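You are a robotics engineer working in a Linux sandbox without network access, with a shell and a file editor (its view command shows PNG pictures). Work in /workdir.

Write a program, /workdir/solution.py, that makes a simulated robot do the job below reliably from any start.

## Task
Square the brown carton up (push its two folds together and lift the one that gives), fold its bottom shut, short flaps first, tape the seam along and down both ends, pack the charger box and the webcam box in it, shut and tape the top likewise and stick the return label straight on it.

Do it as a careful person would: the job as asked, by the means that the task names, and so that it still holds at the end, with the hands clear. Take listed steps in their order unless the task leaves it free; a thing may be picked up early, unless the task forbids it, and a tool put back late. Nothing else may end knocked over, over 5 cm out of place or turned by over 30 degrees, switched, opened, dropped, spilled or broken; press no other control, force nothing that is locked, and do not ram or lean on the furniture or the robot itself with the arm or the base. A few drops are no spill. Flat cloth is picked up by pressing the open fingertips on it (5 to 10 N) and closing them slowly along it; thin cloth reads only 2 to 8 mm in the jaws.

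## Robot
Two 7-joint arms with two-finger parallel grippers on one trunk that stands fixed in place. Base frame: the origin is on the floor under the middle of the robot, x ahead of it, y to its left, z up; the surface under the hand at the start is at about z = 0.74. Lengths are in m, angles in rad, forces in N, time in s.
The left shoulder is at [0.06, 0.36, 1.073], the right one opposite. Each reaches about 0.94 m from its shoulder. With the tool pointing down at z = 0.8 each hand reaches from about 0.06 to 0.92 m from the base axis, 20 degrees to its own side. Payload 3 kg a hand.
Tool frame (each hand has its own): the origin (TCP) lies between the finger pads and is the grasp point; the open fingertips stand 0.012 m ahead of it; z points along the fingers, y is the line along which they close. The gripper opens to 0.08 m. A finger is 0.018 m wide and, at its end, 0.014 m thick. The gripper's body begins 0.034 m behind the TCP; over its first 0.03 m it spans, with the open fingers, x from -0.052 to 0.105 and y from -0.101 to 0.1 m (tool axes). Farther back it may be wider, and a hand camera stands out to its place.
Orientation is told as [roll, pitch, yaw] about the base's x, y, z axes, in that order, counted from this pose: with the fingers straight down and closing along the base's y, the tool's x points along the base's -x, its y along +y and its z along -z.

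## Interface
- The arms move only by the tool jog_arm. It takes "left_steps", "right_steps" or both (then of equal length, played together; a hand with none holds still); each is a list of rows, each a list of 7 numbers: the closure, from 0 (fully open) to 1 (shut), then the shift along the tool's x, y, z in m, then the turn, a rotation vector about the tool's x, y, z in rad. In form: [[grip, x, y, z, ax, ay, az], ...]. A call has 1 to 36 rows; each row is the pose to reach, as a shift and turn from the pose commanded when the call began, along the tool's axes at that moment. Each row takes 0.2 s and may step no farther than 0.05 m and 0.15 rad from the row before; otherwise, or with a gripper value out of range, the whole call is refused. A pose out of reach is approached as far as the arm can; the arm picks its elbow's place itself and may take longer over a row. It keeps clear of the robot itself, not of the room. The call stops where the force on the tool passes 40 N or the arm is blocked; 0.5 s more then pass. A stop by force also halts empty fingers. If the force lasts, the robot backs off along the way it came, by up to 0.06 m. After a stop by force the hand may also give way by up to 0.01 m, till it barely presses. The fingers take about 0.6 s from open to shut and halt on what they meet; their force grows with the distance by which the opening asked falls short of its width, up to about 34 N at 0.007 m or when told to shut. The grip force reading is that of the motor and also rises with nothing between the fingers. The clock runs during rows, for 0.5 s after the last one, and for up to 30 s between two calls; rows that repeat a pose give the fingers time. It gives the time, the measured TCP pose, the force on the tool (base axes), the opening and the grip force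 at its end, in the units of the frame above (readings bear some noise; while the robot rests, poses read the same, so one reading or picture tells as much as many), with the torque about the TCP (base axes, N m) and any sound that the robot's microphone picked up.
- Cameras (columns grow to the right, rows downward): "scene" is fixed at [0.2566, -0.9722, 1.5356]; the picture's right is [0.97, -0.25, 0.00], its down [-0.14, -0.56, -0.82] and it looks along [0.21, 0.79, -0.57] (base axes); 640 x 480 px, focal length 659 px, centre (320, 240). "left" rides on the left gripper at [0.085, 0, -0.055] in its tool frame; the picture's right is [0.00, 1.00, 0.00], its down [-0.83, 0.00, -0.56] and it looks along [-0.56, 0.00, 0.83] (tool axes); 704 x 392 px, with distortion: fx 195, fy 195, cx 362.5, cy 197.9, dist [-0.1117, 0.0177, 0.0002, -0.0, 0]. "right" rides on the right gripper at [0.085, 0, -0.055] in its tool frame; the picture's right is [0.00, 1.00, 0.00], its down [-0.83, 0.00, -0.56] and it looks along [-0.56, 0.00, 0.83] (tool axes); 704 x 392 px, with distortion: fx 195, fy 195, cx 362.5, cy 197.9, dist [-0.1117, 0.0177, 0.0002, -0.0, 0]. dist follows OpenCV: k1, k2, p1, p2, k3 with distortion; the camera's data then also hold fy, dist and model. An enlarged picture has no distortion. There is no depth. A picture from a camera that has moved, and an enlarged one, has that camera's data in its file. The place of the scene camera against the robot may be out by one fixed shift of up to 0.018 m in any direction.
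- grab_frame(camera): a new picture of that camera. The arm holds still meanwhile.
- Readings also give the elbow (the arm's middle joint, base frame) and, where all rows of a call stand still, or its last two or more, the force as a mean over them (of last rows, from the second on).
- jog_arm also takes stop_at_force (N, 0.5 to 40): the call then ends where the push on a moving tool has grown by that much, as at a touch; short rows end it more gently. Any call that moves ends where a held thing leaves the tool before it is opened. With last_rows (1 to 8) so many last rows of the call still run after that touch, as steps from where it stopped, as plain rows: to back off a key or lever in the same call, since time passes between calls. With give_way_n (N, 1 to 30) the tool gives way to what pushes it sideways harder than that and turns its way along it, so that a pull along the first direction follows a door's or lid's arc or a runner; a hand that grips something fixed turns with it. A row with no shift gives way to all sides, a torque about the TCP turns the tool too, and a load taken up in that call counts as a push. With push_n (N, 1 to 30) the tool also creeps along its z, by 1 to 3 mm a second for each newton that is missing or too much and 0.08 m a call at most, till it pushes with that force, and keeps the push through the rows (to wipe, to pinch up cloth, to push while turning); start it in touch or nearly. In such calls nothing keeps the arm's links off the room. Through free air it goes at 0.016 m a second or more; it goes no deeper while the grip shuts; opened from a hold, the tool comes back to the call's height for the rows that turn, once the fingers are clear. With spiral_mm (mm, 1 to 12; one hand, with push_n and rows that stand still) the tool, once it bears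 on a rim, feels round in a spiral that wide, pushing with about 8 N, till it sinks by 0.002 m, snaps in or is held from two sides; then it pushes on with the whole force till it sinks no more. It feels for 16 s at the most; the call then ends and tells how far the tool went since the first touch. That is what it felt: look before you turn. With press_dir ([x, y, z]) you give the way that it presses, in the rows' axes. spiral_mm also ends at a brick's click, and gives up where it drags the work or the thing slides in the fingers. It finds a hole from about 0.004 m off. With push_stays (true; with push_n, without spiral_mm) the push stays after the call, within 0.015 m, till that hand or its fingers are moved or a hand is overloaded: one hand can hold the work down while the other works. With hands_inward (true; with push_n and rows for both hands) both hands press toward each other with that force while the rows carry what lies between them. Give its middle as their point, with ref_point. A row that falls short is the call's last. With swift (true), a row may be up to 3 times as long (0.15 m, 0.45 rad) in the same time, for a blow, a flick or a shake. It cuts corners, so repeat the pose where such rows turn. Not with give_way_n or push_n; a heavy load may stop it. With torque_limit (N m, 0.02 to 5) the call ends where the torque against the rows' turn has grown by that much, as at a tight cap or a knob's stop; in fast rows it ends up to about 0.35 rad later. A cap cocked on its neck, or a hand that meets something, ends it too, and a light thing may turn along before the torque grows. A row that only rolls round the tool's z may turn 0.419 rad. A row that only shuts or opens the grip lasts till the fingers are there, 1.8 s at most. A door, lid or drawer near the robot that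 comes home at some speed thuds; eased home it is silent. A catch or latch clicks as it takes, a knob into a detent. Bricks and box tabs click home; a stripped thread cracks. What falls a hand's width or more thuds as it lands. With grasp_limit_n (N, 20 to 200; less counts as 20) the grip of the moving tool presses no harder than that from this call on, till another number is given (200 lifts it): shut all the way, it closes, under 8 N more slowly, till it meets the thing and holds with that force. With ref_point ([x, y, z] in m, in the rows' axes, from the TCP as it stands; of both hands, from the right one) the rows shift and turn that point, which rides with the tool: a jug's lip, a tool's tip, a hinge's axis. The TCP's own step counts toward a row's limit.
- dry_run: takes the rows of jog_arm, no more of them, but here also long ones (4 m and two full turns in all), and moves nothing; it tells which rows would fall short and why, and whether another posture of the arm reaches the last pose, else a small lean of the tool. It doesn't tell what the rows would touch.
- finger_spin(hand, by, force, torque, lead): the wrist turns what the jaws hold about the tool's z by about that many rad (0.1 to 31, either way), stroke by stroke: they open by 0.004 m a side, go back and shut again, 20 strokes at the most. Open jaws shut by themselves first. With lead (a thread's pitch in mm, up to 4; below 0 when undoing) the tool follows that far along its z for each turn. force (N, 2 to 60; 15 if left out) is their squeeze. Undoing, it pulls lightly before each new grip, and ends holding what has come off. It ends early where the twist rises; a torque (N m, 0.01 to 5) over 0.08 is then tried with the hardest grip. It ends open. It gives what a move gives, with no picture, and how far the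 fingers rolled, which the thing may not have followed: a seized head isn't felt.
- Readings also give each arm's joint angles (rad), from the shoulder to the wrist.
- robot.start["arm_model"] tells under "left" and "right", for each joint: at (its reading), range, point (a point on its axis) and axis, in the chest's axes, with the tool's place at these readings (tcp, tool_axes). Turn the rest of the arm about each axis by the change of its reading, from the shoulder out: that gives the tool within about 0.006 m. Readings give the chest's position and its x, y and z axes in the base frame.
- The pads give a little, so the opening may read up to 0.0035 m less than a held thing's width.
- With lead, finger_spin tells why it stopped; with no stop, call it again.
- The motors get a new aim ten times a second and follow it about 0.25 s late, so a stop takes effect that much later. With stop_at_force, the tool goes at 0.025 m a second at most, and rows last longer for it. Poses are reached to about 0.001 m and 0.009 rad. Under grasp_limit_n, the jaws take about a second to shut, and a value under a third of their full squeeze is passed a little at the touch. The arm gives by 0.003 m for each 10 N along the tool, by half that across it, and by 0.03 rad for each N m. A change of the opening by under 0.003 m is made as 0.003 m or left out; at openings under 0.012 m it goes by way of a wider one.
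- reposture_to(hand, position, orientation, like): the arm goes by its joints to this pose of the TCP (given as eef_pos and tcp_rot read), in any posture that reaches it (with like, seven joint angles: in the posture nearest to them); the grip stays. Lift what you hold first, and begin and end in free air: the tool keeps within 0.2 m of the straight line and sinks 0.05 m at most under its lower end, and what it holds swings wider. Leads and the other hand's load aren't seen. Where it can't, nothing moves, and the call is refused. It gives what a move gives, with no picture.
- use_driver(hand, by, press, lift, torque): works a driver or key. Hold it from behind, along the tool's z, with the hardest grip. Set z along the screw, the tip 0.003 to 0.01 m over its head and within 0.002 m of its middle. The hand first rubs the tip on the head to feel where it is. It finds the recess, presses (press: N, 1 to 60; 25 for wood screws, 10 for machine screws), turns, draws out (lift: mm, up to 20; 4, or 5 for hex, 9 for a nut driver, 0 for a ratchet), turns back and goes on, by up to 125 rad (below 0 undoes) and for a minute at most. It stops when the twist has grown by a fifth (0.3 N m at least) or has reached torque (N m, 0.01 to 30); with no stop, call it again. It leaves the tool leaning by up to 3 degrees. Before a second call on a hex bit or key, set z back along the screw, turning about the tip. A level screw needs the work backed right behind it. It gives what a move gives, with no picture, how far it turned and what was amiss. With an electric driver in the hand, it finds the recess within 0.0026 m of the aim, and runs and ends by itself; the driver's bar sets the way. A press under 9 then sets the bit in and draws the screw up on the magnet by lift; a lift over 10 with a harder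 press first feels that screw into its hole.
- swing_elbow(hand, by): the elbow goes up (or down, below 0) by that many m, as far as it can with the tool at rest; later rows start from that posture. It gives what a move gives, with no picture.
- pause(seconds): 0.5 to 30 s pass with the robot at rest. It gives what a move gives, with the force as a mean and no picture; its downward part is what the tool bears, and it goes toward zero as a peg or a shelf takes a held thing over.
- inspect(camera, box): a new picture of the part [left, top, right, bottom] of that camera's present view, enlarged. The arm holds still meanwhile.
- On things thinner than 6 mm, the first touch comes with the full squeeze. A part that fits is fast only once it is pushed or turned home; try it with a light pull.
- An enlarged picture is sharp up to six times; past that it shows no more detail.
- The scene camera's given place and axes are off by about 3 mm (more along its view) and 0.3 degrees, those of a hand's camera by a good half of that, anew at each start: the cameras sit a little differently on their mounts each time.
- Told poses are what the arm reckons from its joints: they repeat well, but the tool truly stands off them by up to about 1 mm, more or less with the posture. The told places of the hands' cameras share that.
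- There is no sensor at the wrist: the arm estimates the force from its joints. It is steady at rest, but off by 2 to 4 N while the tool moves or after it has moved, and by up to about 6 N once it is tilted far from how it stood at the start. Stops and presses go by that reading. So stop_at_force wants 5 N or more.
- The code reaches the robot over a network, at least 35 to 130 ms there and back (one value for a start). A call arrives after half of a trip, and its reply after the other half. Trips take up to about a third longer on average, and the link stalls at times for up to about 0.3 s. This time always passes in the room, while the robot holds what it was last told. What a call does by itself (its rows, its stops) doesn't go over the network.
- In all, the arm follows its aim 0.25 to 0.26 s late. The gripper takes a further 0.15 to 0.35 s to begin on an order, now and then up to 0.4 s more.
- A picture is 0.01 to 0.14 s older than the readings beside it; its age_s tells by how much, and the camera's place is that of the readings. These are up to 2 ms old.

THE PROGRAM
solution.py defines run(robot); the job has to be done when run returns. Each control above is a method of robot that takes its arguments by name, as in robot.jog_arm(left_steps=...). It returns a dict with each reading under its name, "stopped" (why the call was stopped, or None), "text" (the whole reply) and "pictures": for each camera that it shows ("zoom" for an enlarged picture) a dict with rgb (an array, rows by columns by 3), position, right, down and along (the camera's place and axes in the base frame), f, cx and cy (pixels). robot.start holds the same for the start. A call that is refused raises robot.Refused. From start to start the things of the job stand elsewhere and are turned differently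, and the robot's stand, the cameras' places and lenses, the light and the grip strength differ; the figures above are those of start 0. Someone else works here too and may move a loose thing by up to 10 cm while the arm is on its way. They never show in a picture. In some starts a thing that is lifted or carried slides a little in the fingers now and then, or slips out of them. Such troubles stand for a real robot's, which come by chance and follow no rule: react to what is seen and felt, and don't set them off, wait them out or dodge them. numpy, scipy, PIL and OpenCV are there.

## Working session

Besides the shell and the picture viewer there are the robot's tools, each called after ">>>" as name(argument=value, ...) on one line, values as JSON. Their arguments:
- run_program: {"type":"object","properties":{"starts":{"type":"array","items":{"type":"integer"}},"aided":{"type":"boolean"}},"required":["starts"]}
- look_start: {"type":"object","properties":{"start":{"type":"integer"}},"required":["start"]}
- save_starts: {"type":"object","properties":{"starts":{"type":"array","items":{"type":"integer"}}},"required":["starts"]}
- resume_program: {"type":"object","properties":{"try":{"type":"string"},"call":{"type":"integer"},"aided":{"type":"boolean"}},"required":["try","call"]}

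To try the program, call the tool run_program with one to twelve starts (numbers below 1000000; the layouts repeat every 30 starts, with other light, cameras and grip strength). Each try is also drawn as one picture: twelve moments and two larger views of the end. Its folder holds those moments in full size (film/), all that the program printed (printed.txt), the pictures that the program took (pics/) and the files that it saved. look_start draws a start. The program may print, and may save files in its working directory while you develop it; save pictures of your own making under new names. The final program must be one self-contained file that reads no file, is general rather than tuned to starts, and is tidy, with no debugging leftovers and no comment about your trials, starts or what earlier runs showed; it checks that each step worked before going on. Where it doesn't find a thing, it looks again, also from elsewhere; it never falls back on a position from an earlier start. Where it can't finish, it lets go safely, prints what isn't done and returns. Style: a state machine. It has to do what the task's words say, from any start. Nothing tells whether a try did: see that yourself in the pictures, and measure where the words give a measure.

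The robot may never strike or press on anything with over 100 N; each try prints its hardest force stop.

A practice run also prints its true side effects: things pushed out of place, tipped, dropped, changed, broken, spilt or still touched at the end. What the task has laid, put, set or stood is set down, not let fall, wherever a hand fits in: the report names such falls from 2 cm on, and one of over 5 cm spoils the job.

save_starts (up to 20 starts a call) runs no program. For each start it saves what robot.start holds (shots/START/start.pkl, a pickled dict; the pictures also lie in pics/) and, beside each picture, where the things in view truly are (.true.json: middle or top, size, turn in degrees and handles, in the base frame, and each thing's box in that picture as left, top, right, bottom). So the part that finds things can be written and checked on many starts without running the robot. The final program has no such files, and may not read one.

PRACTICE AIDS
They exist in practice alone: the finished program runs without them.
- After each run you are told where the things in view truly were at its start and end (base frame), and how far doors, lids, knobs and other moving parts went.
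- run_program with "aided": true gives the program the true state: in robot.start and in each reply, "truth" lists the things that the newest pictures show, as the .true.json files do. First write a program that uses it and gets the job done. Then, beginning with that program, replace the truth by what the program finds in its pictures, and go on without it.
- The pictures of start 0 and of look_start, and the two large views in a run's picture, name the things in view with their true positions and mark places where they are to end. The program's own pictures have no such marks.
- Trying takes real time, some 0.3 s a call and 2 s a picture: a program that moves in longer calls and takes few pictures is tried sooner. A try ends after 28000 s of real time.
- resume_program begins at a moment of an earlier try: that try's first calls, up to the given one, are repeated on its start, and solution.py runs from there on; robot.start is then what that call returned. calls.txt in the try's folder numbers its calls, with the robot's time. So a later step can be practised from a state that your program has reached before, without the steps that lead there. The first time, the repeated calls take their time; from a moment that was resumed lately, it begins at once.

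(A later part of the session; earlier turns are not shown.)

```bash
cd /workdir; ls; ls runs | tail -8; wc -l dev/*.py
```

```text
dev
pics
runs
shots
solution.py
start0
tmp
014_start16
015_start16
016_start16
017_start16
018_start16
019_start16
020_start16
021_start16
  107 dev/base.py
   35 dev/col.py
   11 dev/e1.py
   28 dev/e2.py
   32 dev/e3.py
   18 dev/e3b.py
    6 dev/e4.py
    6 dev/e5.py
   12 dev/e6.py
   50 dev/fl.py
   21 dev/k1.py
   20 dev/k2.py
   20 dev/k3.py
   24 dev/k4.py
  112 dev/kin.py
   20 dev/lay.py
   15 dev/mont.py
   67 dev/sq.py
   59 dev/sq2.py
  663 total
```

```bash
cd /workdir; cat dev/base.py; cat dev/sq2.py
```

```text
import math
import numpy as np
import cv2
from scipy.spatial.transform import Rotation as Rot, Slerp

DOWN = np.diag([-1.0, 1.0, -1.0])
def unit(v):
    v = np.asarray(v, float); return v / np.linalg.norm(v)
def rot(axis, deg):
    return Rot.from_rotvec(unit(axis) * math.radians(deg)).as_matrix()
def frame(z, x=None, y=None):
    z = unit(z)
    if x is not None:
        x = unit(np.asarray(x, float) - np.dot(x, z) * z); y = np.cross(z, x)
    else:
        y = unit(np.asarray(y, float) - np.dot(y, z) * z); x = np.cross(y, z)
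    return np.column_stack([x, y, z])
X, Y, Z = np.eye(3)
def V(*a): return np.array(a, float)

class Rig:
    def __init__(s, robot):
        s.r = robot; s.last = robot.start; s.cmd = {}; s.grip = {}
        s.n = 0
        for h in ('left', 'right'):
            s.cmd[h] = s.pose(h); s.grip[h] = float(np.clip(1 - s.last[h + '_width'] / 0.08, 0, 1)) if s.last[h + '_grip_force'] < 12 else 1.0
    def pose(s, h):
        return np.array(s.last[h + '_eef_pos']), Rot.from_euler('xyz', s.last[h + '_tcp_rot']).as_matrix() @ DOWN
    def force(s, h): return np.array(s.last[h + '_wrist_force'])
    def take(s, rep):
        s.last = {**s.last, **rep}; s.n += 1; return rep
    def rows(s, h, pts):
        p0, R0 = s.cmd[h]
        return [[float(g)] + list(map(float, R0.T @ (p - p0))) + list(map(float, Rot.from_matrix(R0.T @ R).as_rotvec())) for p, R, g in pts]
    def play(s, tracks, **kw):
        n = len(next(iter(tracks.values()))); i = 0; rep = None
        while i < n:
            m = min(36, n - i)
            # keep turns under pi in a call
            for h, t in tracks.items():
                for k in range(m):
                    if Rot.from_matrix(s.cmd[h][1].T @ t[i + k][1]).magnitude() > 2.8: m = max(k, 1); break
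            rep = s.take(s.r.jog_arm(**{h + '_steps': s.rows(h, t[i:i + m]) for h, t in tracks.items()}, **kw))
            for h, t in tracks.items():
                p, R, g = t[i + m - 1]; s.cmd[h] = (p, R); s.grip[h] = g
                pm, Rm = s.pose(h)
                if rep['stopped'] or np.linalg.norm(pm - p) > 0.015 or 'push_n' in kw or 'give_way_n' in kw: s.cmd[h] = (pm, Rm)
            if rep['stopped']:
                print('STOPPED', s.n, rep['stopped']); break
            i += m
        return rep
    def move(s, step=0.045, turn=0.14, hold=0, **kw):
        """left=/right= list of waypoints (p,R,g), None keeps"""
        ways = {h: kw.pop(h) for h in ('left', 'right') if h in kw}
        ways = {h: ([w] if isinstance(w, tuple) else w) for h, w in ways.items()}
        cur = {h: (*s.cmd[h], s.grip[h]) for h in ways}; tr = {h: [] for h in ways}
        for k in range(max(len(w) for w in ways.values())):
            nxt = {}; n = 1
            for h, w in ways.items():
                t = tuple(w[min(k, len(w) - 1)]) + (None,) * 3
                nxt[h] = tuple(cur[h][j] if t[j] is None else t[j] for j in range(3))
                n = max(n, math.ceil(np.linalg.norm(nxt[h][0] - cur[h][0]) / step - 1e-6), math.ceil(Rot.from_matrix(cur[h][1].T @ nxt[h][1]).magnitude() / turn - 1e-6))
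            for h in ways:
                (p0, R0, g0), (p1, R1, g1) = cur[h], nxt[h]
                rv = Rot.from_matrix(R0.T @ R1).as_rotvec()
                for j in range(1, n + 1):
                    tr[h].append((p0 + (np.array(p1) - p0) * j / n, R0 @ Rot.from_rotvec(rv * j / n).as_matrix(), g1))
            cur = {h: (np.array(v[0], float), v[1], v[2]) for h, v in nxt.items()}
        for h in tr: tr[h] += [tr[h][-1]] * hold
        return s.play(tr, **kw)
    def show(s, tag=''):
        L = s.last
        print(f'[{s.n}] {tag} t={L["clock"]}', *[f'\n   {h[0]}: p={L[h+"_eef_pos"]} r={L[h+"_tcp_rot"]} F={L[h+"_wrist_force"]} T={L[h+"_wrist_torque"]} w={L[h+"_width"]} g={L[h+"_grip_force"]} q={L[h+"_joint angles"]}' for h in ('left', 'right')])
    def snap(s, cam, name=None, box=None):
        rep = s.take(s.r.grab_frame(camera=cam) if box is None else s.r.inspect(camera=cam, box=list(box)))
        pic = rep['pictures'][cam if box is None else 'zoom']
        if name: cv2.imwrite(name + '.png', pic['rgb'][:, :, ::-1])
        return pic
def truth(rep):
    t = rep.get('truth')
    return t
def things(rep): return {t['name'].replace('brown carton ','').replace('brown carton','front'): t for t in rep['truth']}
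def state(g, tag, pic=True, cam='scene', extra=()):
    if pic: g.snap(cam, f'{g.n:03d}_{tag}')
    T = things(g.last); L = g.last
    ang = ' '.join(f"{''.join(w[0] for w in k.split())}={t['now']:.0f}" for k, t in sorted(T.items()) if 'now' in t)
    f = T.get('front', {})
    print(f"[{g.n}] {tag}: {f.get('centre')} y{f.get('yaw')} t{f.get('tilt')} {ang} | FL{L['left_wrist_force']} FR{L['right_wrist_force']}", *[(k, T[k]['centre'], T[k].get('yaw'), T[k].get('tilt')) for k in extra if k in T])

def project(pic, P):
    d = np.asarray(P, float) - np.array(pic['position']); z = d @ np.array(pic['along'])
    a, b = d @ np.array(pic['right']) / z, d @ np.array(pic['down']) / z
    if 'dist' in pic:
        k1, k2 = pic['dist'][:2]; r2 = a * a + b * b; m = 1 + k1 * r2 + k2 * r2 * r2; a, b = a * m, b * m
    return np.stack([pic['cx'] + pic['f'] * a, pic['cy'] + pic.get('fy', pic['f']) * b], -1)
def zoom_at(g, cam, P, size, name):
    """enlarged picture around P, size in m"""
    if cam == 'scene':
        if not hasattr(g, 'scene'): g.scene = g.r.start['pictures'].get('scene') or g.snap('scene')
        pic = g.scene; W, H = 640, 480
    else:
        p, R = g.pose(cam); W, H = 704, 392
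        pic = dict(position=p + R @ V(0.085, 0, -0.055), right=R[:, 1], down=R @ V(-0.827, 0, -0.562), along=R @ V(-0.562, 0, 0.827), f=195, cx=362.5, cy=197.9, dist=[-0.1117, 0.0177])
    u, v = project(pic, P); w = min(W / 2 - 1, pic['f'] * size / 2 / np.linalg.norm(P - np.array(pic['position']))); h = w * H / W
    u = np.clip(u, w, W - w); v = np.clip(v, h, H - h)
    return g.snap(cam, f'{g.n:03d}_{name}', [int(u - w), int(v - h), int(u + w), int(v + h)])
def sounds(g): return {k: v for k, v in g.last.items() if 'sound' in k or 'hear' in k or 'micro' in k}
WAIT=2
def square(g,F,a,top=130,back=62,verbose=True):
    n=np.cross(a,Z)
    R=frame(-Z,x=a); A=F+0.11*a; A[2]=TZ; C=A-0.37*a
    g.move(left=(A+0.02*a+0.16*Z,R,0.6), right=(C-0.02*a+0.16*Z,R,0.6))
    g.move(left=[(A+0.014*a+0.034*Z,),(A+0.014*a+0.014*Z,)], right=[(C-0.014*a+0.034*Z,),(C-0.014*a+0.014*Z,)])
    g.move(right=(g.cmd['right'][0]+0.008*a,),left=(g.cmd['left'][0]-0.008*a,),step=0.004)
    for k in range(1,14):
        g.move(right=(g.cmd['right'][0]+0.001*a,),left=(g.cmd['left'][0]-0.001*a,))
        if -g.force('right')@a>24: break
    pr=g.cmd['right'][0]; pl=g.cmd['left'][0]
    B=(pr+pl)/2-0.035*a; B[2]=TZ+TH
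    offL=pl-(B+0.22*a); offR=pr-(B-0.15*a)-0.005*Z
    def at(th,eF,sh):
        eR=th-eF
        rel=0.004*np.clip((th-6)/20,0,1)+TH*sind(min(th,90))
        RL=rot(n,-max(0,eR-50)); RR=rot(n,max(0,eF-18))
        Bz=B-sh*a
        A=Bz+0.22*(cosd(eF)*a+sind(eF)*Z); C=Bz+0.15*(-cosd(eR)*a+sind(eR)*Z)
        return (A+RL@(offL+rel*a),RL@R),(C+RR@(offR-rel*a)+TH*(1-cosd(eR))*Z,RR@R)
    def go(ws):
        w=[at(*t) for t in ws]
        g.move(left=[x[0] for x in w],right=[x[1] for x in w],step=0.007)
        if verbose: print(np.round(ws[-1],2),ang(g),g.force('left')[1:].round(0),end='; ')
    up=lambda th:(th,np.interp(th,[50,85,130],[0,30,35]),np.interp(th,[50,110],[0,0.085]))
    for ths in ((4,6,9,12),(16,20,25,30,35,40,45,50),range(55,91,5),np.linspace(95,top,7)): go([up(t) for t in ths])
    g.take(g.r.pause(seconds=20))
    dn=lambda th:(th,np.interp(th,[88,96,106,130],[8,10.5,14,35]),0.085)
    for ths in (np.linspace(top,106,7)[1:],(101,96),(92,88)): go([dn(t) for t in ths])
    pl=g.cmd['left'][0]; pr=g.cmd['right'][0]
    g.move(left=(pl+0.01*a,),right=(pr,),step=0.002); print('rel',ang(g))
    g.move(left=[(pl+0.03*a+0.06*Z,),(pl+0.07*a+0.2*Z,R)],right=[(pr-0.01*a+0.01*Z,),(pr-0.03*a+0.08*Z,)]); state(g,'free')
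def clamp(c,a,side,roll,delta,gap):
    f=np.cross(a,Z); d=delta*cosd(roll)
    R=frame(-side*a,x=cosd(roll)*Z+sind(roll)*f)@rot(Y,-d)
    return c+side*(0.1135+gap+0.008*abs(sind(d)))*a-0.012*R[:,2],R
def both(c,a,roll,delta,gap,grip=0.55): return {h:(*clamp(c,a,s,roll,delta,gap),grip) for h,s in (('left',1),('right',-1))}
def seq(ws): return {h:[w[h] for w in ws] for h in ('left','right')}
def squeeze(g,c,a,roll,delta,want=11):
    gap=0.002
    while gap>-0.012:
        gap-=0.0015; g.move(**both(c,a,roll,delta,gap),step=0.004)
        fl,fr=g.force('left')@a,-g.force('right')@a; print(f'gap {gap:.4f} {fl:.0f} {fr:.0f}',end='; ')
        if (fl+fr)/2>want: break
    return gap
def turn1(g,F,a,dest,a2):
    f=np.cross(a,Z); c=F.copy(); c[2]=TZ+0.108; r0,r1,dl=-120,-30,40
    g.move(**seq([both(c+0.15*Z,a,r0,dl,0.03),both(c,a,r0,dl,0.03)])); g.show(); state(g,'t1pre')
    gap=squeeze(g,c,a,r0,dl); state(g,'t1sq')
    end=dest+0.031*np.cross(a2,Z); end[2]=TZ+0.1265
    ws=[both(c+0.03*Z,a,r0,dl,gap)]
    for k in range(1,11):
        u=k/10; p=c+(end-c)*u; p[2]=TZ+0.138+0.045*math.sin(math.pi*min(u,0.85))
        ws.append(both(p,unit(a+(a2-a)*u),r0+(r1-r0)*u,dl,gap))
    g.move(**seq(ws[:6]),step=0.015,turn=0.08); state(g,'t1mid')
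    g.move(**seq(ws[6:]),step=0.015,turn=0.08); state(g,'t1end')
    g.move(**both(end,a2,r1,dl,gap),step=0.006); state(g,'t1down')
    g.move(**both(end,a2,r1,dl,0.02),step=0.005)
    g.move(**both(end+0.15*Z,a2,r1,dl,0.05)); state(g,'t1free'); g.show()
```

```bash
cd /workdir; cat dev/fl.py; cat dev/e6.py; cat dev/e3.py; cat dev/e5.py; tail -5 runs/021_start16/calls.txt | cut -c1-200
```

```text
def box(g):
    """centre of the standing carton, its length axis (to the left)"""
    T=things(g.last); F=V(*T['front']['centre']); I=V(*T['inside']['top']) if 'inside' in T else None
    a=-rot(Z,T['front']['yaw'])@X
    if a@V(0.5,1,0)<0: a=-a
    f=np.cross(a,Z); sg=1 if I is None else np.sign((I-F)@f)
    c=F+sg*0.0765*f; return c,a
def straddle(c,a,side,inside,z,swing=15,lean=5):
    """inner fingertip `inside` the end wall's hinge, at height z"""
    f=np.cross(a,Z); R=rot(f,side*-lean)@rot(Z,-side*swing)@frame(-Z,y=a)
    t=c+side*(0.11-inside)*a; t[2]=z
    return tip(t+side*0.047*R[:,1],R),R,0.0
def shorts(g,c,a,H,wait=15):
    def w(i,z): return {h:straddle(c,a,s,i,H+z) for h,s in (('left',1),('right',-1))}
    g.move(**seq([w(-0.035,0.13),w(-0.035,0.055)])); g.show(); state(g,'s0')
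    for i,z in ((0.01,0.055),(0.03,0.045),(0.033,0.02),(0.033,0),(0.03,-0.015),(0.028,-0.028)):
        g.move(**w(i,z),step=0.008); state(g,f's{z}',z in(0.045,-0.028))
    g.take(g.r.pause(seconds=wait))
    g.move(**w(0.03,0.01),step=0.008); state(g,'s_up',False)
    g.move(**seq([w(0.03,0.06),w(-0.03,0.14)])); state(g,'s_free')
def carry(g,c,a,c2,a2,tipz):
    def w(c,a,z,grip):
        f=np.cross(a,Z); R=frame(-Z,y=a)
        return {h:(V(*(c+s*0.11175*a-s*0.04*f)[:2],tipz+z),R,grip) for h,s in (('left',1),('right',-1))}
    g.move(**seq([w(c,a,0.05,0.4),w(c,a,-0.014,0.4)]))
    g.move(**w(c,a,-0.014,1.0)); state(g,'pinch',False); print(g.last['left_width'],g.last['right_width'])
    g.move(**seq([w(c+(c2-c)*u,unit(a+(a2-a)*u),-0.008,1.0) for u in np.linspace(0,1,7)]+[w(c2,a2,-0.014,1.0)]),step=0.02); state(g,'carried',False)
    g.move(**w(c2,a2,-0.014,0.4))
    g.move(**w(c2,a2,0.05,0.4))
def longs(g,c,a,H,wait=10):
    f=np.cross(a,Z)
    def w(lat,z,lean=30):
        o={}
        for h,s in (('left',-1),('right',1)):
            R=frame(-s*f*sind(lean)-Z*cosd(lean),x=s*f); t=c+s*lat*f; t[2]=H+z
            o[h]=(tip(t+0.008*R[:,0],R),R,1.0)
        return o
    g.move(left=(g.cmd['left'][0]+0.05*a+0.03*Z,),right=(g.cmd['right'][0]-0.05*a+0.03*Z,))
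    up=w(0.105,0.14); g.move(left=(c-0.1*f+0.14*a+(H+0.16-c[2])*Z,*up['left'][1:]),right=[(c+0.05*f-0.16*a+(H+0.16-c[2])*Z,rot(Z,60)@DOWN),(c+0.1*f-0.12*a+(H+0.16-c[2])*Z,*up['right'][1:])])
    g.move(**seq([up,w(0.105,0.06)])); g.show(); state(g,'l0')
    arc=lambda p:(lambda s:w(0.075-s*sind(p)+TH*cosd(p),s*cosd(p)+TH*sind(p)))(np.interp(p,[0,90],[0.058,0.04]))
    for ps in ((0,10,20),(30,45,60),(75,90)):
        g.move(**seq([arc(p) for p in ps]),step=0.008); state(g,f'l{ps[-1]}',ps[-1]==90)
    g.take(g.r.pause(seconds=wait))
    g.move(**seq([w(0.05,0.03),w(0.08,0.09)]),step=0.012); state(g,'l_free')
def hold(g,c,a,H,pos=-0.06):
    R=frame(-Z,x=-a); t=c+pos*a; t[2]=H+TH
    g.move(left=[(tip(t+0.09*Z,R),R,0.38),(tip(t+0.05*Z,R),)])
    g.move(left=(tip(t+0.001*Z,R),),step=0.008); state(g,'hold0',False)
    g.move(left=(tip(t-0.003*Z,R),),step=0.008); state(g,'hold')
def run(robot):
    g=Rig(robot)
    g.move(left=(V(0.45,0.1,1.1),DOWN,0.0),right=(V(0.45,-0.33,1.1),DOWN,0.0)); state(g,'go')
    c,a=box(g); c2=V(0.44,-0.12,c[2]); a2=rot(Z,-30)@Y
    carry(g,c,a,c2,a2,0.989); c,a=box(g); print(c,a)
    shorts(g,c,a,0.9135)
    c,a=box(g); print(c,a)
    longs(g,c,a,0.917)
    g.move(right=(V(0.45,-0.42,1.05),rot(Z,60)@DOWN))
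    c,a=box(g); print(c,a)
    hold(g,c,a,0.917)
    g.show()
def gunpose(roller,t,beta,ug=0.04,flip=False,dl=0):
    b=math.radians(beta); u=-(math.cos(b)*Z+math.sin(b)*t); tz=np.cross(t,Z); w=-tz; v=np.cross(w,u)
    p=roller-(0.233-ug)*u+0.034*v
    return p,frame(tz*math.cos(math.radians(dl))+u*math.sin(math.radians(dl)),x=u if flip else -u)
def run(robot):
    g = Rig(robot)
    def st(tag,pic=False):
        if pic: g.snap('scene',f'{g.n:03d}_{tag}')
        T=things(g.last); p,R=g.pose('right'); s=f'[{g.n}] {tag} w={g.last["right_width"]} g={g.last["right_grip_force"]} F={g.last["right_wrist_force"]} T={g.last["right_wrist_torque"]}'
        if 'red tape gun' in T:
            t=T['red tape gun']; s+=f" c={np.round(R.T@(t['centre']-p),3)} h={np.round(R.T@(t['handles'][0]-p),3)}"
        print(s,[ (k,v) for k,v in T.items() if 'tape' in k and 'gun' not in k], [l for l in g.last['text'].split('\n') if 'sound' in l or 'hear' in l])
    R=rot(Z,2)@DOWN; p=V(0.411,-0.446,0.769)+0.04*rot(Z,2)@X
    g.move(right=[(p+0.15*Z,R,0.3),(p+0.05*Z,)])
    g.snap('right','pre')
    g.move(right=(p,),step=0.02); st('down')
    g.move(right=(None,None,1.0)); st('grip')
    g.move(right=(p+0.04*Z,),step=0.01); st('lift',True)
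    g.snap('right','held')
    g.move(right=(p+0.25*Z,)); st('lift2')
    t=rot(Z,150)@Y; c=V(0.47,-0.14,0.753+0.0125)
    g.move(right=gunpose(c+0.12*Z,t,0),turn=0.1); st('upright',True); g.show()
    g.move(left=[(V(0.42,0.03,0.9),DOWN,1.0),(V(0.42,0.03,0.78),)])
    g.move(left=(V(0.42,0.03,0.75),),stop_at_force=12)
    g.move(right=gunpose(c+0.015*Z,t,20),turn=0.1); st('over',True)
    for k in range(10):
        g.move(right=gunpose(c+(0.006-0.002*k)*Z,t,20),hold=1); st(f'press{k}')
        if g.force('right')[2]>6: break
    c=c+(0.006-0.002*k)*Z
    for k in range(1,6):
        g.move(right=gunpose(c+0.02*k*t,t,20),step=0.005); st(f'pull{k}',k==5)
    g.show()
def run(robot):
    g=Rig(robot)
    T=things(robot.start); F=V(*T['front']['centre']); a=-rot(Z,T['front']['yaw'])@X
    square(g,F,a)
    T=things(g.last); F=V(*T['front']['centre']); a=-rot(Z,T['front']['yaw'])@X
    turn1(g,F,a,V(0.48,-0.12,0),Y)
72 151.3 s jog_arm
73 154.5 s jog_arm
74 156.5 s jog_arm
75 157.3 s jog_arm
76 157.4 s grab_frame
```

```bash
cd /workdir; cat dev/sq.py | head -20; cat dev/kin.py; cat dev/col.py; cat dev/lay.py; cat dev/k4.py; ls runs/021_start16
```

```text
TZ=0.74; TH=0.0035
def tip(p,R): return p-0.012*R[:,2]
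def sind(d): return math.sin(math.radians(d))
def cosd(d): return math.cos(math.radians(d))
def theta(g):
    T=things(g.last); w=T.get('left wall') or T.get('right wall'); return w['now']
def ang(g):
    T=things(g.last); f=T['front']
    return f"{theta(g):.0f}/t{f['tilt']}/{f['centre'][1]:.3f}/{g.force('right')[1]:.0f},{g.force('right')[2]:.0f}"
def stage1(g,F,a):
    R=frame(-Z,x=a); A=F+0.11*a; A[2]=TZ; C=A-0.37*a
    g.move(left=(A+0.02*a+0.16*Z,R,0.6), right=(C-0.02*a+0.16*Z,R,0.6))
    g.move(left=[(A+0.014*a+0.034*Z,),(A+0.014*a+0.014*Z,)], right=[(C-0.014*a+0.034*Z,),(C-0.014*a+0.014*Z,)])
    g.move(right=(g.cmd['right'][0]+0.008*a,),left=(g.cmd['left'][0]-0.008*a,),step=0.004)
    for k in range(1,14):
        g.move(right=(g.cmd['right'][0]+0.001*a,),left=(g.cmd['left'][0]-0.001*a,))
        if -g.force('right')@a>24: break
    p=g.cmd['right'][0]; pl=g.cmd['left'][0]
    def at(th):
        rel=0.004*np.clip((th-6)/20,0,1)
import pickle, numpy as np, math
from base import *
ST=pickle.load(open('/workdir/shots/16/start.pkl','rb'))
CH=np.array([0,0,1.073])
class Arm:
    def __init__(s,h):
        m=ST['arm_model'][h]; s.h=h
        s.at=np.array(m['at']); s.rng=np.array(m['range']); s.P=np.array(m['point'])+CH; s.A=np.array([unit(a) for a in m['axis']])
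        s.tcp=np.array(m['tcp'])+CH; U,_,Vt=np.linalg.svd(np.array(m['tool_axes']).T); s.R=U@Vt
        s.K=[np.array([[0,-a[2],a[1]],[a[2],0,-a[0]],[-a[1],a[0],0]]) for a in s.A]
    def fk(s,q):
        R=np.eye(3); t=np.zeros(3); P=[];A=[]
        for i in range(7):
            P.append(R@s.P[i]+t); A.append(R@s.A[i]); d=q[i]-s.at[i]; K=s.K[i]
            Ri=np.eye(3)+math.sin(d)*K+(1-math.cos(d))*K@K
            t=t+R@(s.P[i]-Ri@s.P[i]); R=R@Ri
        return R@s.tcp+t,R@s.R,np.array(P),np.array(A)
    def ik(s,p,R,q,it=60,marg=0.05,center=0.0):
        q=np.array(q,float); lo=s.rng[:,0]+marg; hi=s.rng[:,1]-marg; mid=(lo+hi)/2
        for k in range(it):
            pp,RR,P,A=s.fk(q); e=np.r_[p-pp,0.3*Rot.from_matrix(R@RR.T).as_rotvec()]
            if np.linalg.norm(e)<2e-4 and (center==0 or k>8): return q,True
            J=np.vstack([np.cross(A,pp-P).T,0.3*A.T]); free=np.ones(7)
            for _ in range(3):
                Jf=J*free; Ji=Jf.T@np.linalg.inv(Jf@Jf.T+1e-4*np.eye(6)); dq=Ji@e
                if center and k<8: dq+=(np.eye(7)-Ji@Jf)@(-center*free*((q-mid)/(hi-mid))**5)
                bad=((q<=lo)&(dq<0))|((q>=hi)&(dq>0))
                if not (bad&(free>0)).any(): break
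                free[bad]=0
            dq*=min(1,0.3/max(1e-9,np.abs(dq).max())); q=np.clip(q+dq,lo,hi)
        return q,False
    def margin(s,q): return float(np.min(np.minimum(q-s.rng[:,0],s.rng[:,1]-q)))
    def track(s,poses,q,center=0.05):
        Q=[]
        for p,R in poses:
            q2,ok=s.ik(p,R,q,center=center)
            if not ok or (Q and np.abs(q2-q).max()>0.9): return None
            q=q2; Q.append(q)
        return np.array(Q)
    def search(s,poses,n=30,seed=0):
        rs=np.random.RandomState(seed); out=[]
        for k in range(n):
            q,ok=s.ik(*poses[0],rs.uniform(s.rng[:,0],s.rng[:,1])*0.8+0.2*s.rng.mean(1))
            if not ok: continue
            for _ in range(4): q,ok=s.ik(*poses[0],q,center=0.3)
            Q=s.track(poses,q)
            if Q is not None:
                el=np.array([s.fk(x)[2][3] for x in Q])
                out.append((min(s.margin(x) for x in Q),Q,el))
        return sorted(out,key=lambda t:-t[0])
def dense(ws,step=0.03,turn=0.15):
    out=[ws[0]]
    for (p0,R0),(p1,R1) in zip(ws,ws[1:]):
        rv=Rot.from_matrix(R0.T@R1).as_rotvec(); n=max(1,int(np.ceil(max(np.linalg.norm(p1-p0)/step,np.linalg.norm(rv)/turn))))
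        out+=[(p0+(p1-p0)*j/n,R0@Rot.from_rotvec(rv*j/n).as_matrix()) for j in range(1,n+1)]
    return out
np.set_printoptions(precision=2,suppress=True,linewidth=150)
def rv(a,t): return Rot.from_rotvec(np.asarray(t)[...,None]*a).as_matrix()
def sp1(a,u,v):
    u=u-(u@a)[...,None]*a; v=v-(v@a)[...,None]*a
    return np.arctan2(np.cross(u,v)@a,(u*v).sum(-1))
def sp2(a1,a2,u,v,sg):
    # R(a1,t1) R(a2,t2) u = v
    c=a1@a2; al=(c*(u@a2)-v@a1)/(c*c-1); be=(c*(v@a1)-u@a2)/(c*c-1); n=np.cross(a1,a2)
    with np.errstate(invalid='ignore'): ga=sg*np.sqrt(((u*u).sum(-1)-al**2-be**2-2*al*be*c)/(n@n))
    z=al[...,None]*a1+be[...,None]*a2+ga[...,None]*n
    return sp1(a1,z,v),sp1(a2,u,z)
def mv(R,x): return np.einsum('...ij,...j->...i',R,x)
def allik(s,p,R,n=240):
    q7=np.linspace(*s.rng[6],n); A=s.A; ps=s.P[0]; pw=s.P[4]
    Rg=R@s.R.T; tg=p-Rg@s.tcp; R7=rv(A[6],-(q7-s.at[6])); t7=s.P[6]-mv(R7,s.P[6])
    Rr=Rg@R7; tr=mv(Rg,t7)+tg; W=mv(Rr,pw)+tr; d=np.linalg.norm(W-ps,axis=1)
    u=pw-s.P[3]; v=ps-s.P[3]; a=A[3]; up=u-(u@a)*a; vp=v-(v@a)*a; t0=sp1(a,u,v)
    with np.errstate(invalid='ignore'): ac=np.arccos((up@up+vp@vp-(d*d-((u-v)@a)**2))/(2*np.linalg.norm(up)*np.linalg.norm(vp)))
    out=[];Wo=[];Eo=[]
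    for s4 in (1,-1):
        t4=t0+s4*ac; ok=np.isfinite(t4); t4=np.nan_to_num(t4); R4=rv(a,t4)
        y=mv(R4.transpose(0,2,1),ps-s.P[3])+s.P[3]-pw; x=mv(Rr.transpose(0,2,1),ps-tr)-pw
        for s5 in (1,-1):
            t5,t6=sp2(A[4],A[5],x,y,s5); ok2=ok&np.isfinite(t5); t5=np.nan_to_num(t5); t6=np.nan_to_num(t6)
            R123=Rr@(R4@rv(A[4],t5)@rv(A[5],t6)).transpose(0,2,1)
            for s1 in (1,-1):
                t1,t2=sp2(A[0],A[1],np.tile(A[2],(n,1)),mv(R123,A[2]),s1); ok3=ok2&np.isfinite(t1); t1=np.nan_to_num(t1); t2=np.nan_to_num(t2)
                R3=(rv(A[0],t1)@rv(A[1],t2)).transpose(0,2,1)@R123; t3=sp1(A[2],np.tile(A[3],(n,1)),mv(R3,A[3]))
                q=np.column_stack([t1,t2,t3,t4,t5,t6,q7-s.at[6]])+s.at
                mid=s.rng.mean(1); q=(q-mid+np.pi)%(2*np.pi)-np.pi+mid
                k=ok3&np.all((q>s.rng[:,0])&(q<s.rng[:,1]),1)
                out.append(q[k]); Wo.append(W[k]); Eo.append((mv(R123,s.P[3]-ps)+ps)[k])
    return np.vstack(out),np.vstack(Wo),np.vstack(Eo)
def score(s,q,W,E):
    m=np.minimum(q-s.rng[:,0],s.rng[:,1]-q).min(1)
    base=np.linalg.norm((W-s.P[0])[:,:2],axis=1)
    m=np.minimum(m,np.where(W[:,2]<1.17,(base-0.15)*10,9)); m=np.minimum(m,(W[:,2]-0.83)*10); m=np.minimum(m,(E[:,2]-0.9)*10)
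    side=1 if s.h=='left' else -1
    return np.minimum(m,(E[:,1]*side-0.08)*5)
def best_path(s,poses,jump=0.45,q0=None):
    prev=None;H=[]
    for i,(p,R) in enumerate(poses):
        q,W,E=allik(s,p,R)
        if len(q)==0: return -9,i,None
        m=score(s,q,W,E)
        if prev is None:
            val=m if q0 is None else np.where(np.abs(q-q0).max(1)<jump,m,-9); bk=None
        else:
            D=np.abs(q[:,None]-prev[0][None]).max(2); C=np.where(D<jump,prev[1][None]-1e-3*D,-9); bk=C.argmax(1); val=np.minimum(m,C.max(1))
        if val.max()<-8: return -9,i,None
        prev=(q,val); H.append((q,E,bk))
    j=val.argmax(); sc=val[j]; Q=[];EE=[]
    for q,E,bk in H[::-1]:
        Q.append(q[j]);EE.append(E[j])
        if bk is not None: j=bk[j]
    return sc,np.array(Q[::-1]),np.array(EE[::-1])
from kin import *
def line(p,q,r,n): return [(*(p+(q-p)*k/max(n-1,1)),r) for k in range(n)]
def hand_spheres(gap=0.08):
    s=[]
    for y in np.linspace(-0.075,0.075,6): s+=[(0,y,-0.062,0.030),(0,y,-0.08,0.032)]
    for sg in (1,-1): s+=[(0,sg*(gap/2+0.007),0.003,0.01),(0,sg*(gap/2+0.012),-0.02,0.013)]
    s+=[(-0.036,0,-0.068,0.018),(-0.036,0,-0.095,0.02),(-0.055,0,-0.125,0.025),(0.085,0,-0.055,0.022),(0.06,0,-0.075,0.012),(0.04,0,-0.095,0.012)]
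    s+=[(0,0,z,0.047) for z in (-0.13,-0.17,-0.21,-0.25)]
    return np.array(s)
def place(S,p,R): return np.c_[S[:,:3]@R.T+p,S[:,3]]
def arm_spheres(arm,q):
    p,R,P,A=arm.fk(q); S,E,W=P[0],P[3],P[4]
    u=A[2]*np.sign(A[2]@(E-S)); f=A[4]*np.sign(A[4]@(W-E))
    s=line(S-0.3*Z,S,0.075,5)+line(S-0.06*A[1],S+0.06*A[1],0.065,2)+line(S+0.1*u,S+0.29*u,0.063,4)+line(E-0.06*A[3],E+0.06*A[3],0.062,2)
    s+=line(W-0.36*f,W-0.2*f,0.06,4)+line(W-0.15*f,W-0.06*f,0.05,2)+line(W-0.06*A[5],W+0.06*A[5],0.055,3)+line(W-0.1*f-0.06*A[5],W-0.1*f+0.06*A[5],0.04,2)
    return np.array(s)
def gun_spheres():
    s=[(u,0,0,0.018) for u in np.linspace(-0.05,0.05,5)]+[(0.233,-0.034,w,0.013) for w in (-0.015,0.015)]+[(0.2,-0.02,0,0.022)]
    s+=[(0.125+0.036*math.cos(t),0.017+0.036*math.sin(t),0,0.03) for t in np.linspace(0,2*math.pi,9)[:-1]]
    return np.array(s)
def gunframe(roller,t,beta):
    b=math.radians(beta); u=-(math.cos(b)*Z+math.sin(b)*t); w=-np.cross(t,Z); v=np.cross(w,u)
    return roller-0.233*u+0.034*v,np.column_stack([u,v,w])
def dist(A,B): return (np.linalg.norm(A[:,None,:3]-B[None,:,:3],axis=2)-A[:,None,3]-B[None,:,3]).min()
def leaf_clear(S,c=V(0.759,-0.13,0),f=X):
    d=(S[:,:3]-c)@f; side=np.abs((S[:,:3]-c)@np.cross(Z,f))-0.21
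    a=V(-0.078,0.74); b=V(0.07,1.023); P=np.c_[d,S[:,2]]; k=np.clip((P-a)@(b-a)/((b-a)@(b-a)),0,1)
    e=np.linalg.norm(P-a-k[:,None]*(b-a),axis=1)
    return (np.hypot(e,np.maximum(side,0))-S[:,3]).min()
def options(arm,p,R,gap=0.08,extra=None,n=60,marg=0.25):
    q,W,E=allik(arm,p,R,n); m=score(arm,q,W,E); k=np.where((m>marg)&(q[:,1]>-0.9)&(np.abs(q[:,2])<1.7))[0]
    H=place(hand_spheres(gap),p,R)
    if extra is not None: H=np.vstack([H,extra])
    if len(k)>10: k=k[np.linspace(0,len(k)-1,10).astype(int)]
    return [(m[i],q[i],np.vstack([arm_spheres(arm,q[i]),H])) for i in k]
import json,glob,numpy as np
def layout(s):
    T={}
    for f in sorted(glob.glob(f'/workdir/shots/{s}/pics/*.true.json')):
        for t in json.load(open(f))['things']: T[t['name']]=t
    return T
if __name__=='__main__':
  for s in range(30):
    T=layout(s)
    if 'brown carton' in T:
        F=T['brown carton']; yaw=F['yaw']; y=np.radians(yaw); a=-np.array([np.cos(y),np.sin(y)]); c=np.array(F['centre'][:2])-0.075*a
    else:
        W=T['brown carton back wall']; ax=np.array(W['axis'][:2]); a=np.array([ax[1],-ax[0]]); yaw=np.degrees(np.arctan2(-a[1],-a[0])); c=np.array(W['centre'][:2])+0.075*a
    f=np.array([a[1],-a[0]])
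    o=f"{s:2d} mid={c[0]:.2f},{c[1]:5.2f} yaw={yaw+90:4.0f}"
    for n in ('charger box','webcam box','label feeder','red tape gun','carton leaflet'):
        if n in T:
            d=np.array(T[n]['centre'][:2])-c; o+=f" |{n.split()[0][:1]} {d@f:5.2f} {d@a:5.2f} {(T[n]['yaw']-yaw+180)%360-180:4.0f}"
        else: o+=' |'+' '*18
    print(o, T['red tape gun']['handles'][0][:2] if 'red tape gun' in T else '')
from col import *
from k1 import gunpose
import itertools
Ra,La=Arm('right'),Arm('left'); G=gun_spheres()
def holdpose(c,a,pos,az,lean,camup):
    f=np.cross(a,Z); h=-a*math.cos(math.radians(az))+f*math.sin(math.radians(az))
    z=h*math.sin(math.radians(lean))-Z*math.cos(math.radians(lean)); R=frame(z,x=h if camup else -h)
    return c+pos*a-0.012*z,R
for yaw in (0,-20,-40,-60):
  for cx,cy in ((0.42,-0.2),(0.44,-0.12),(0.45,-0.04)):
    a=rot(Z,yaw)@Y; t=-a; row=[]
    for H in (0.107,0.18):
      c=V(cx,cy,0.74+H); Ro=[]
      for roller,beta in ((c+0.125*a-0.05*Z,-10),(c+0.085*a+0.0125*Z,-5)):
        Ro.append(options(Ra,*gunpose(roller,t,beta,0.03,False,15),0.022,place(G,*gunframe(roller,t,beta))))
      if not all(Ro): row.append('noreach'); continue
      lf=min(max(leaf_clear(o[2]) for o in r) for r in Ro)
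      best=[]
      for az,lean,camup in ((0,0,False),(60,45,True),(60,60,True),(45,50,True),(60,20,False),(75,55,True)):
        Lo=options(La,*holdpose(c,a,-0.06,az,lean,camup))
        if not Lo: best.append('  --- '); continue
        best.append(f'{max(min(max(dist(l[2],o[2]) for o in r) for r in Ro) for l in Lo):6.3f}')
      row.append(f'leaf {lf:.3f} '+' '.join(best))
    print(yaw,cx,cy,' || '.join(row),flush=True)
001_go.png
008_s0.png
011_s0.045.png
016_s-0.028.png
020_s_free.png
025_l0.png
029_l90.png
032_l_free.png
037_hold.png
calls.txt
film
film.png
pics
printed.txt
solution.py
```

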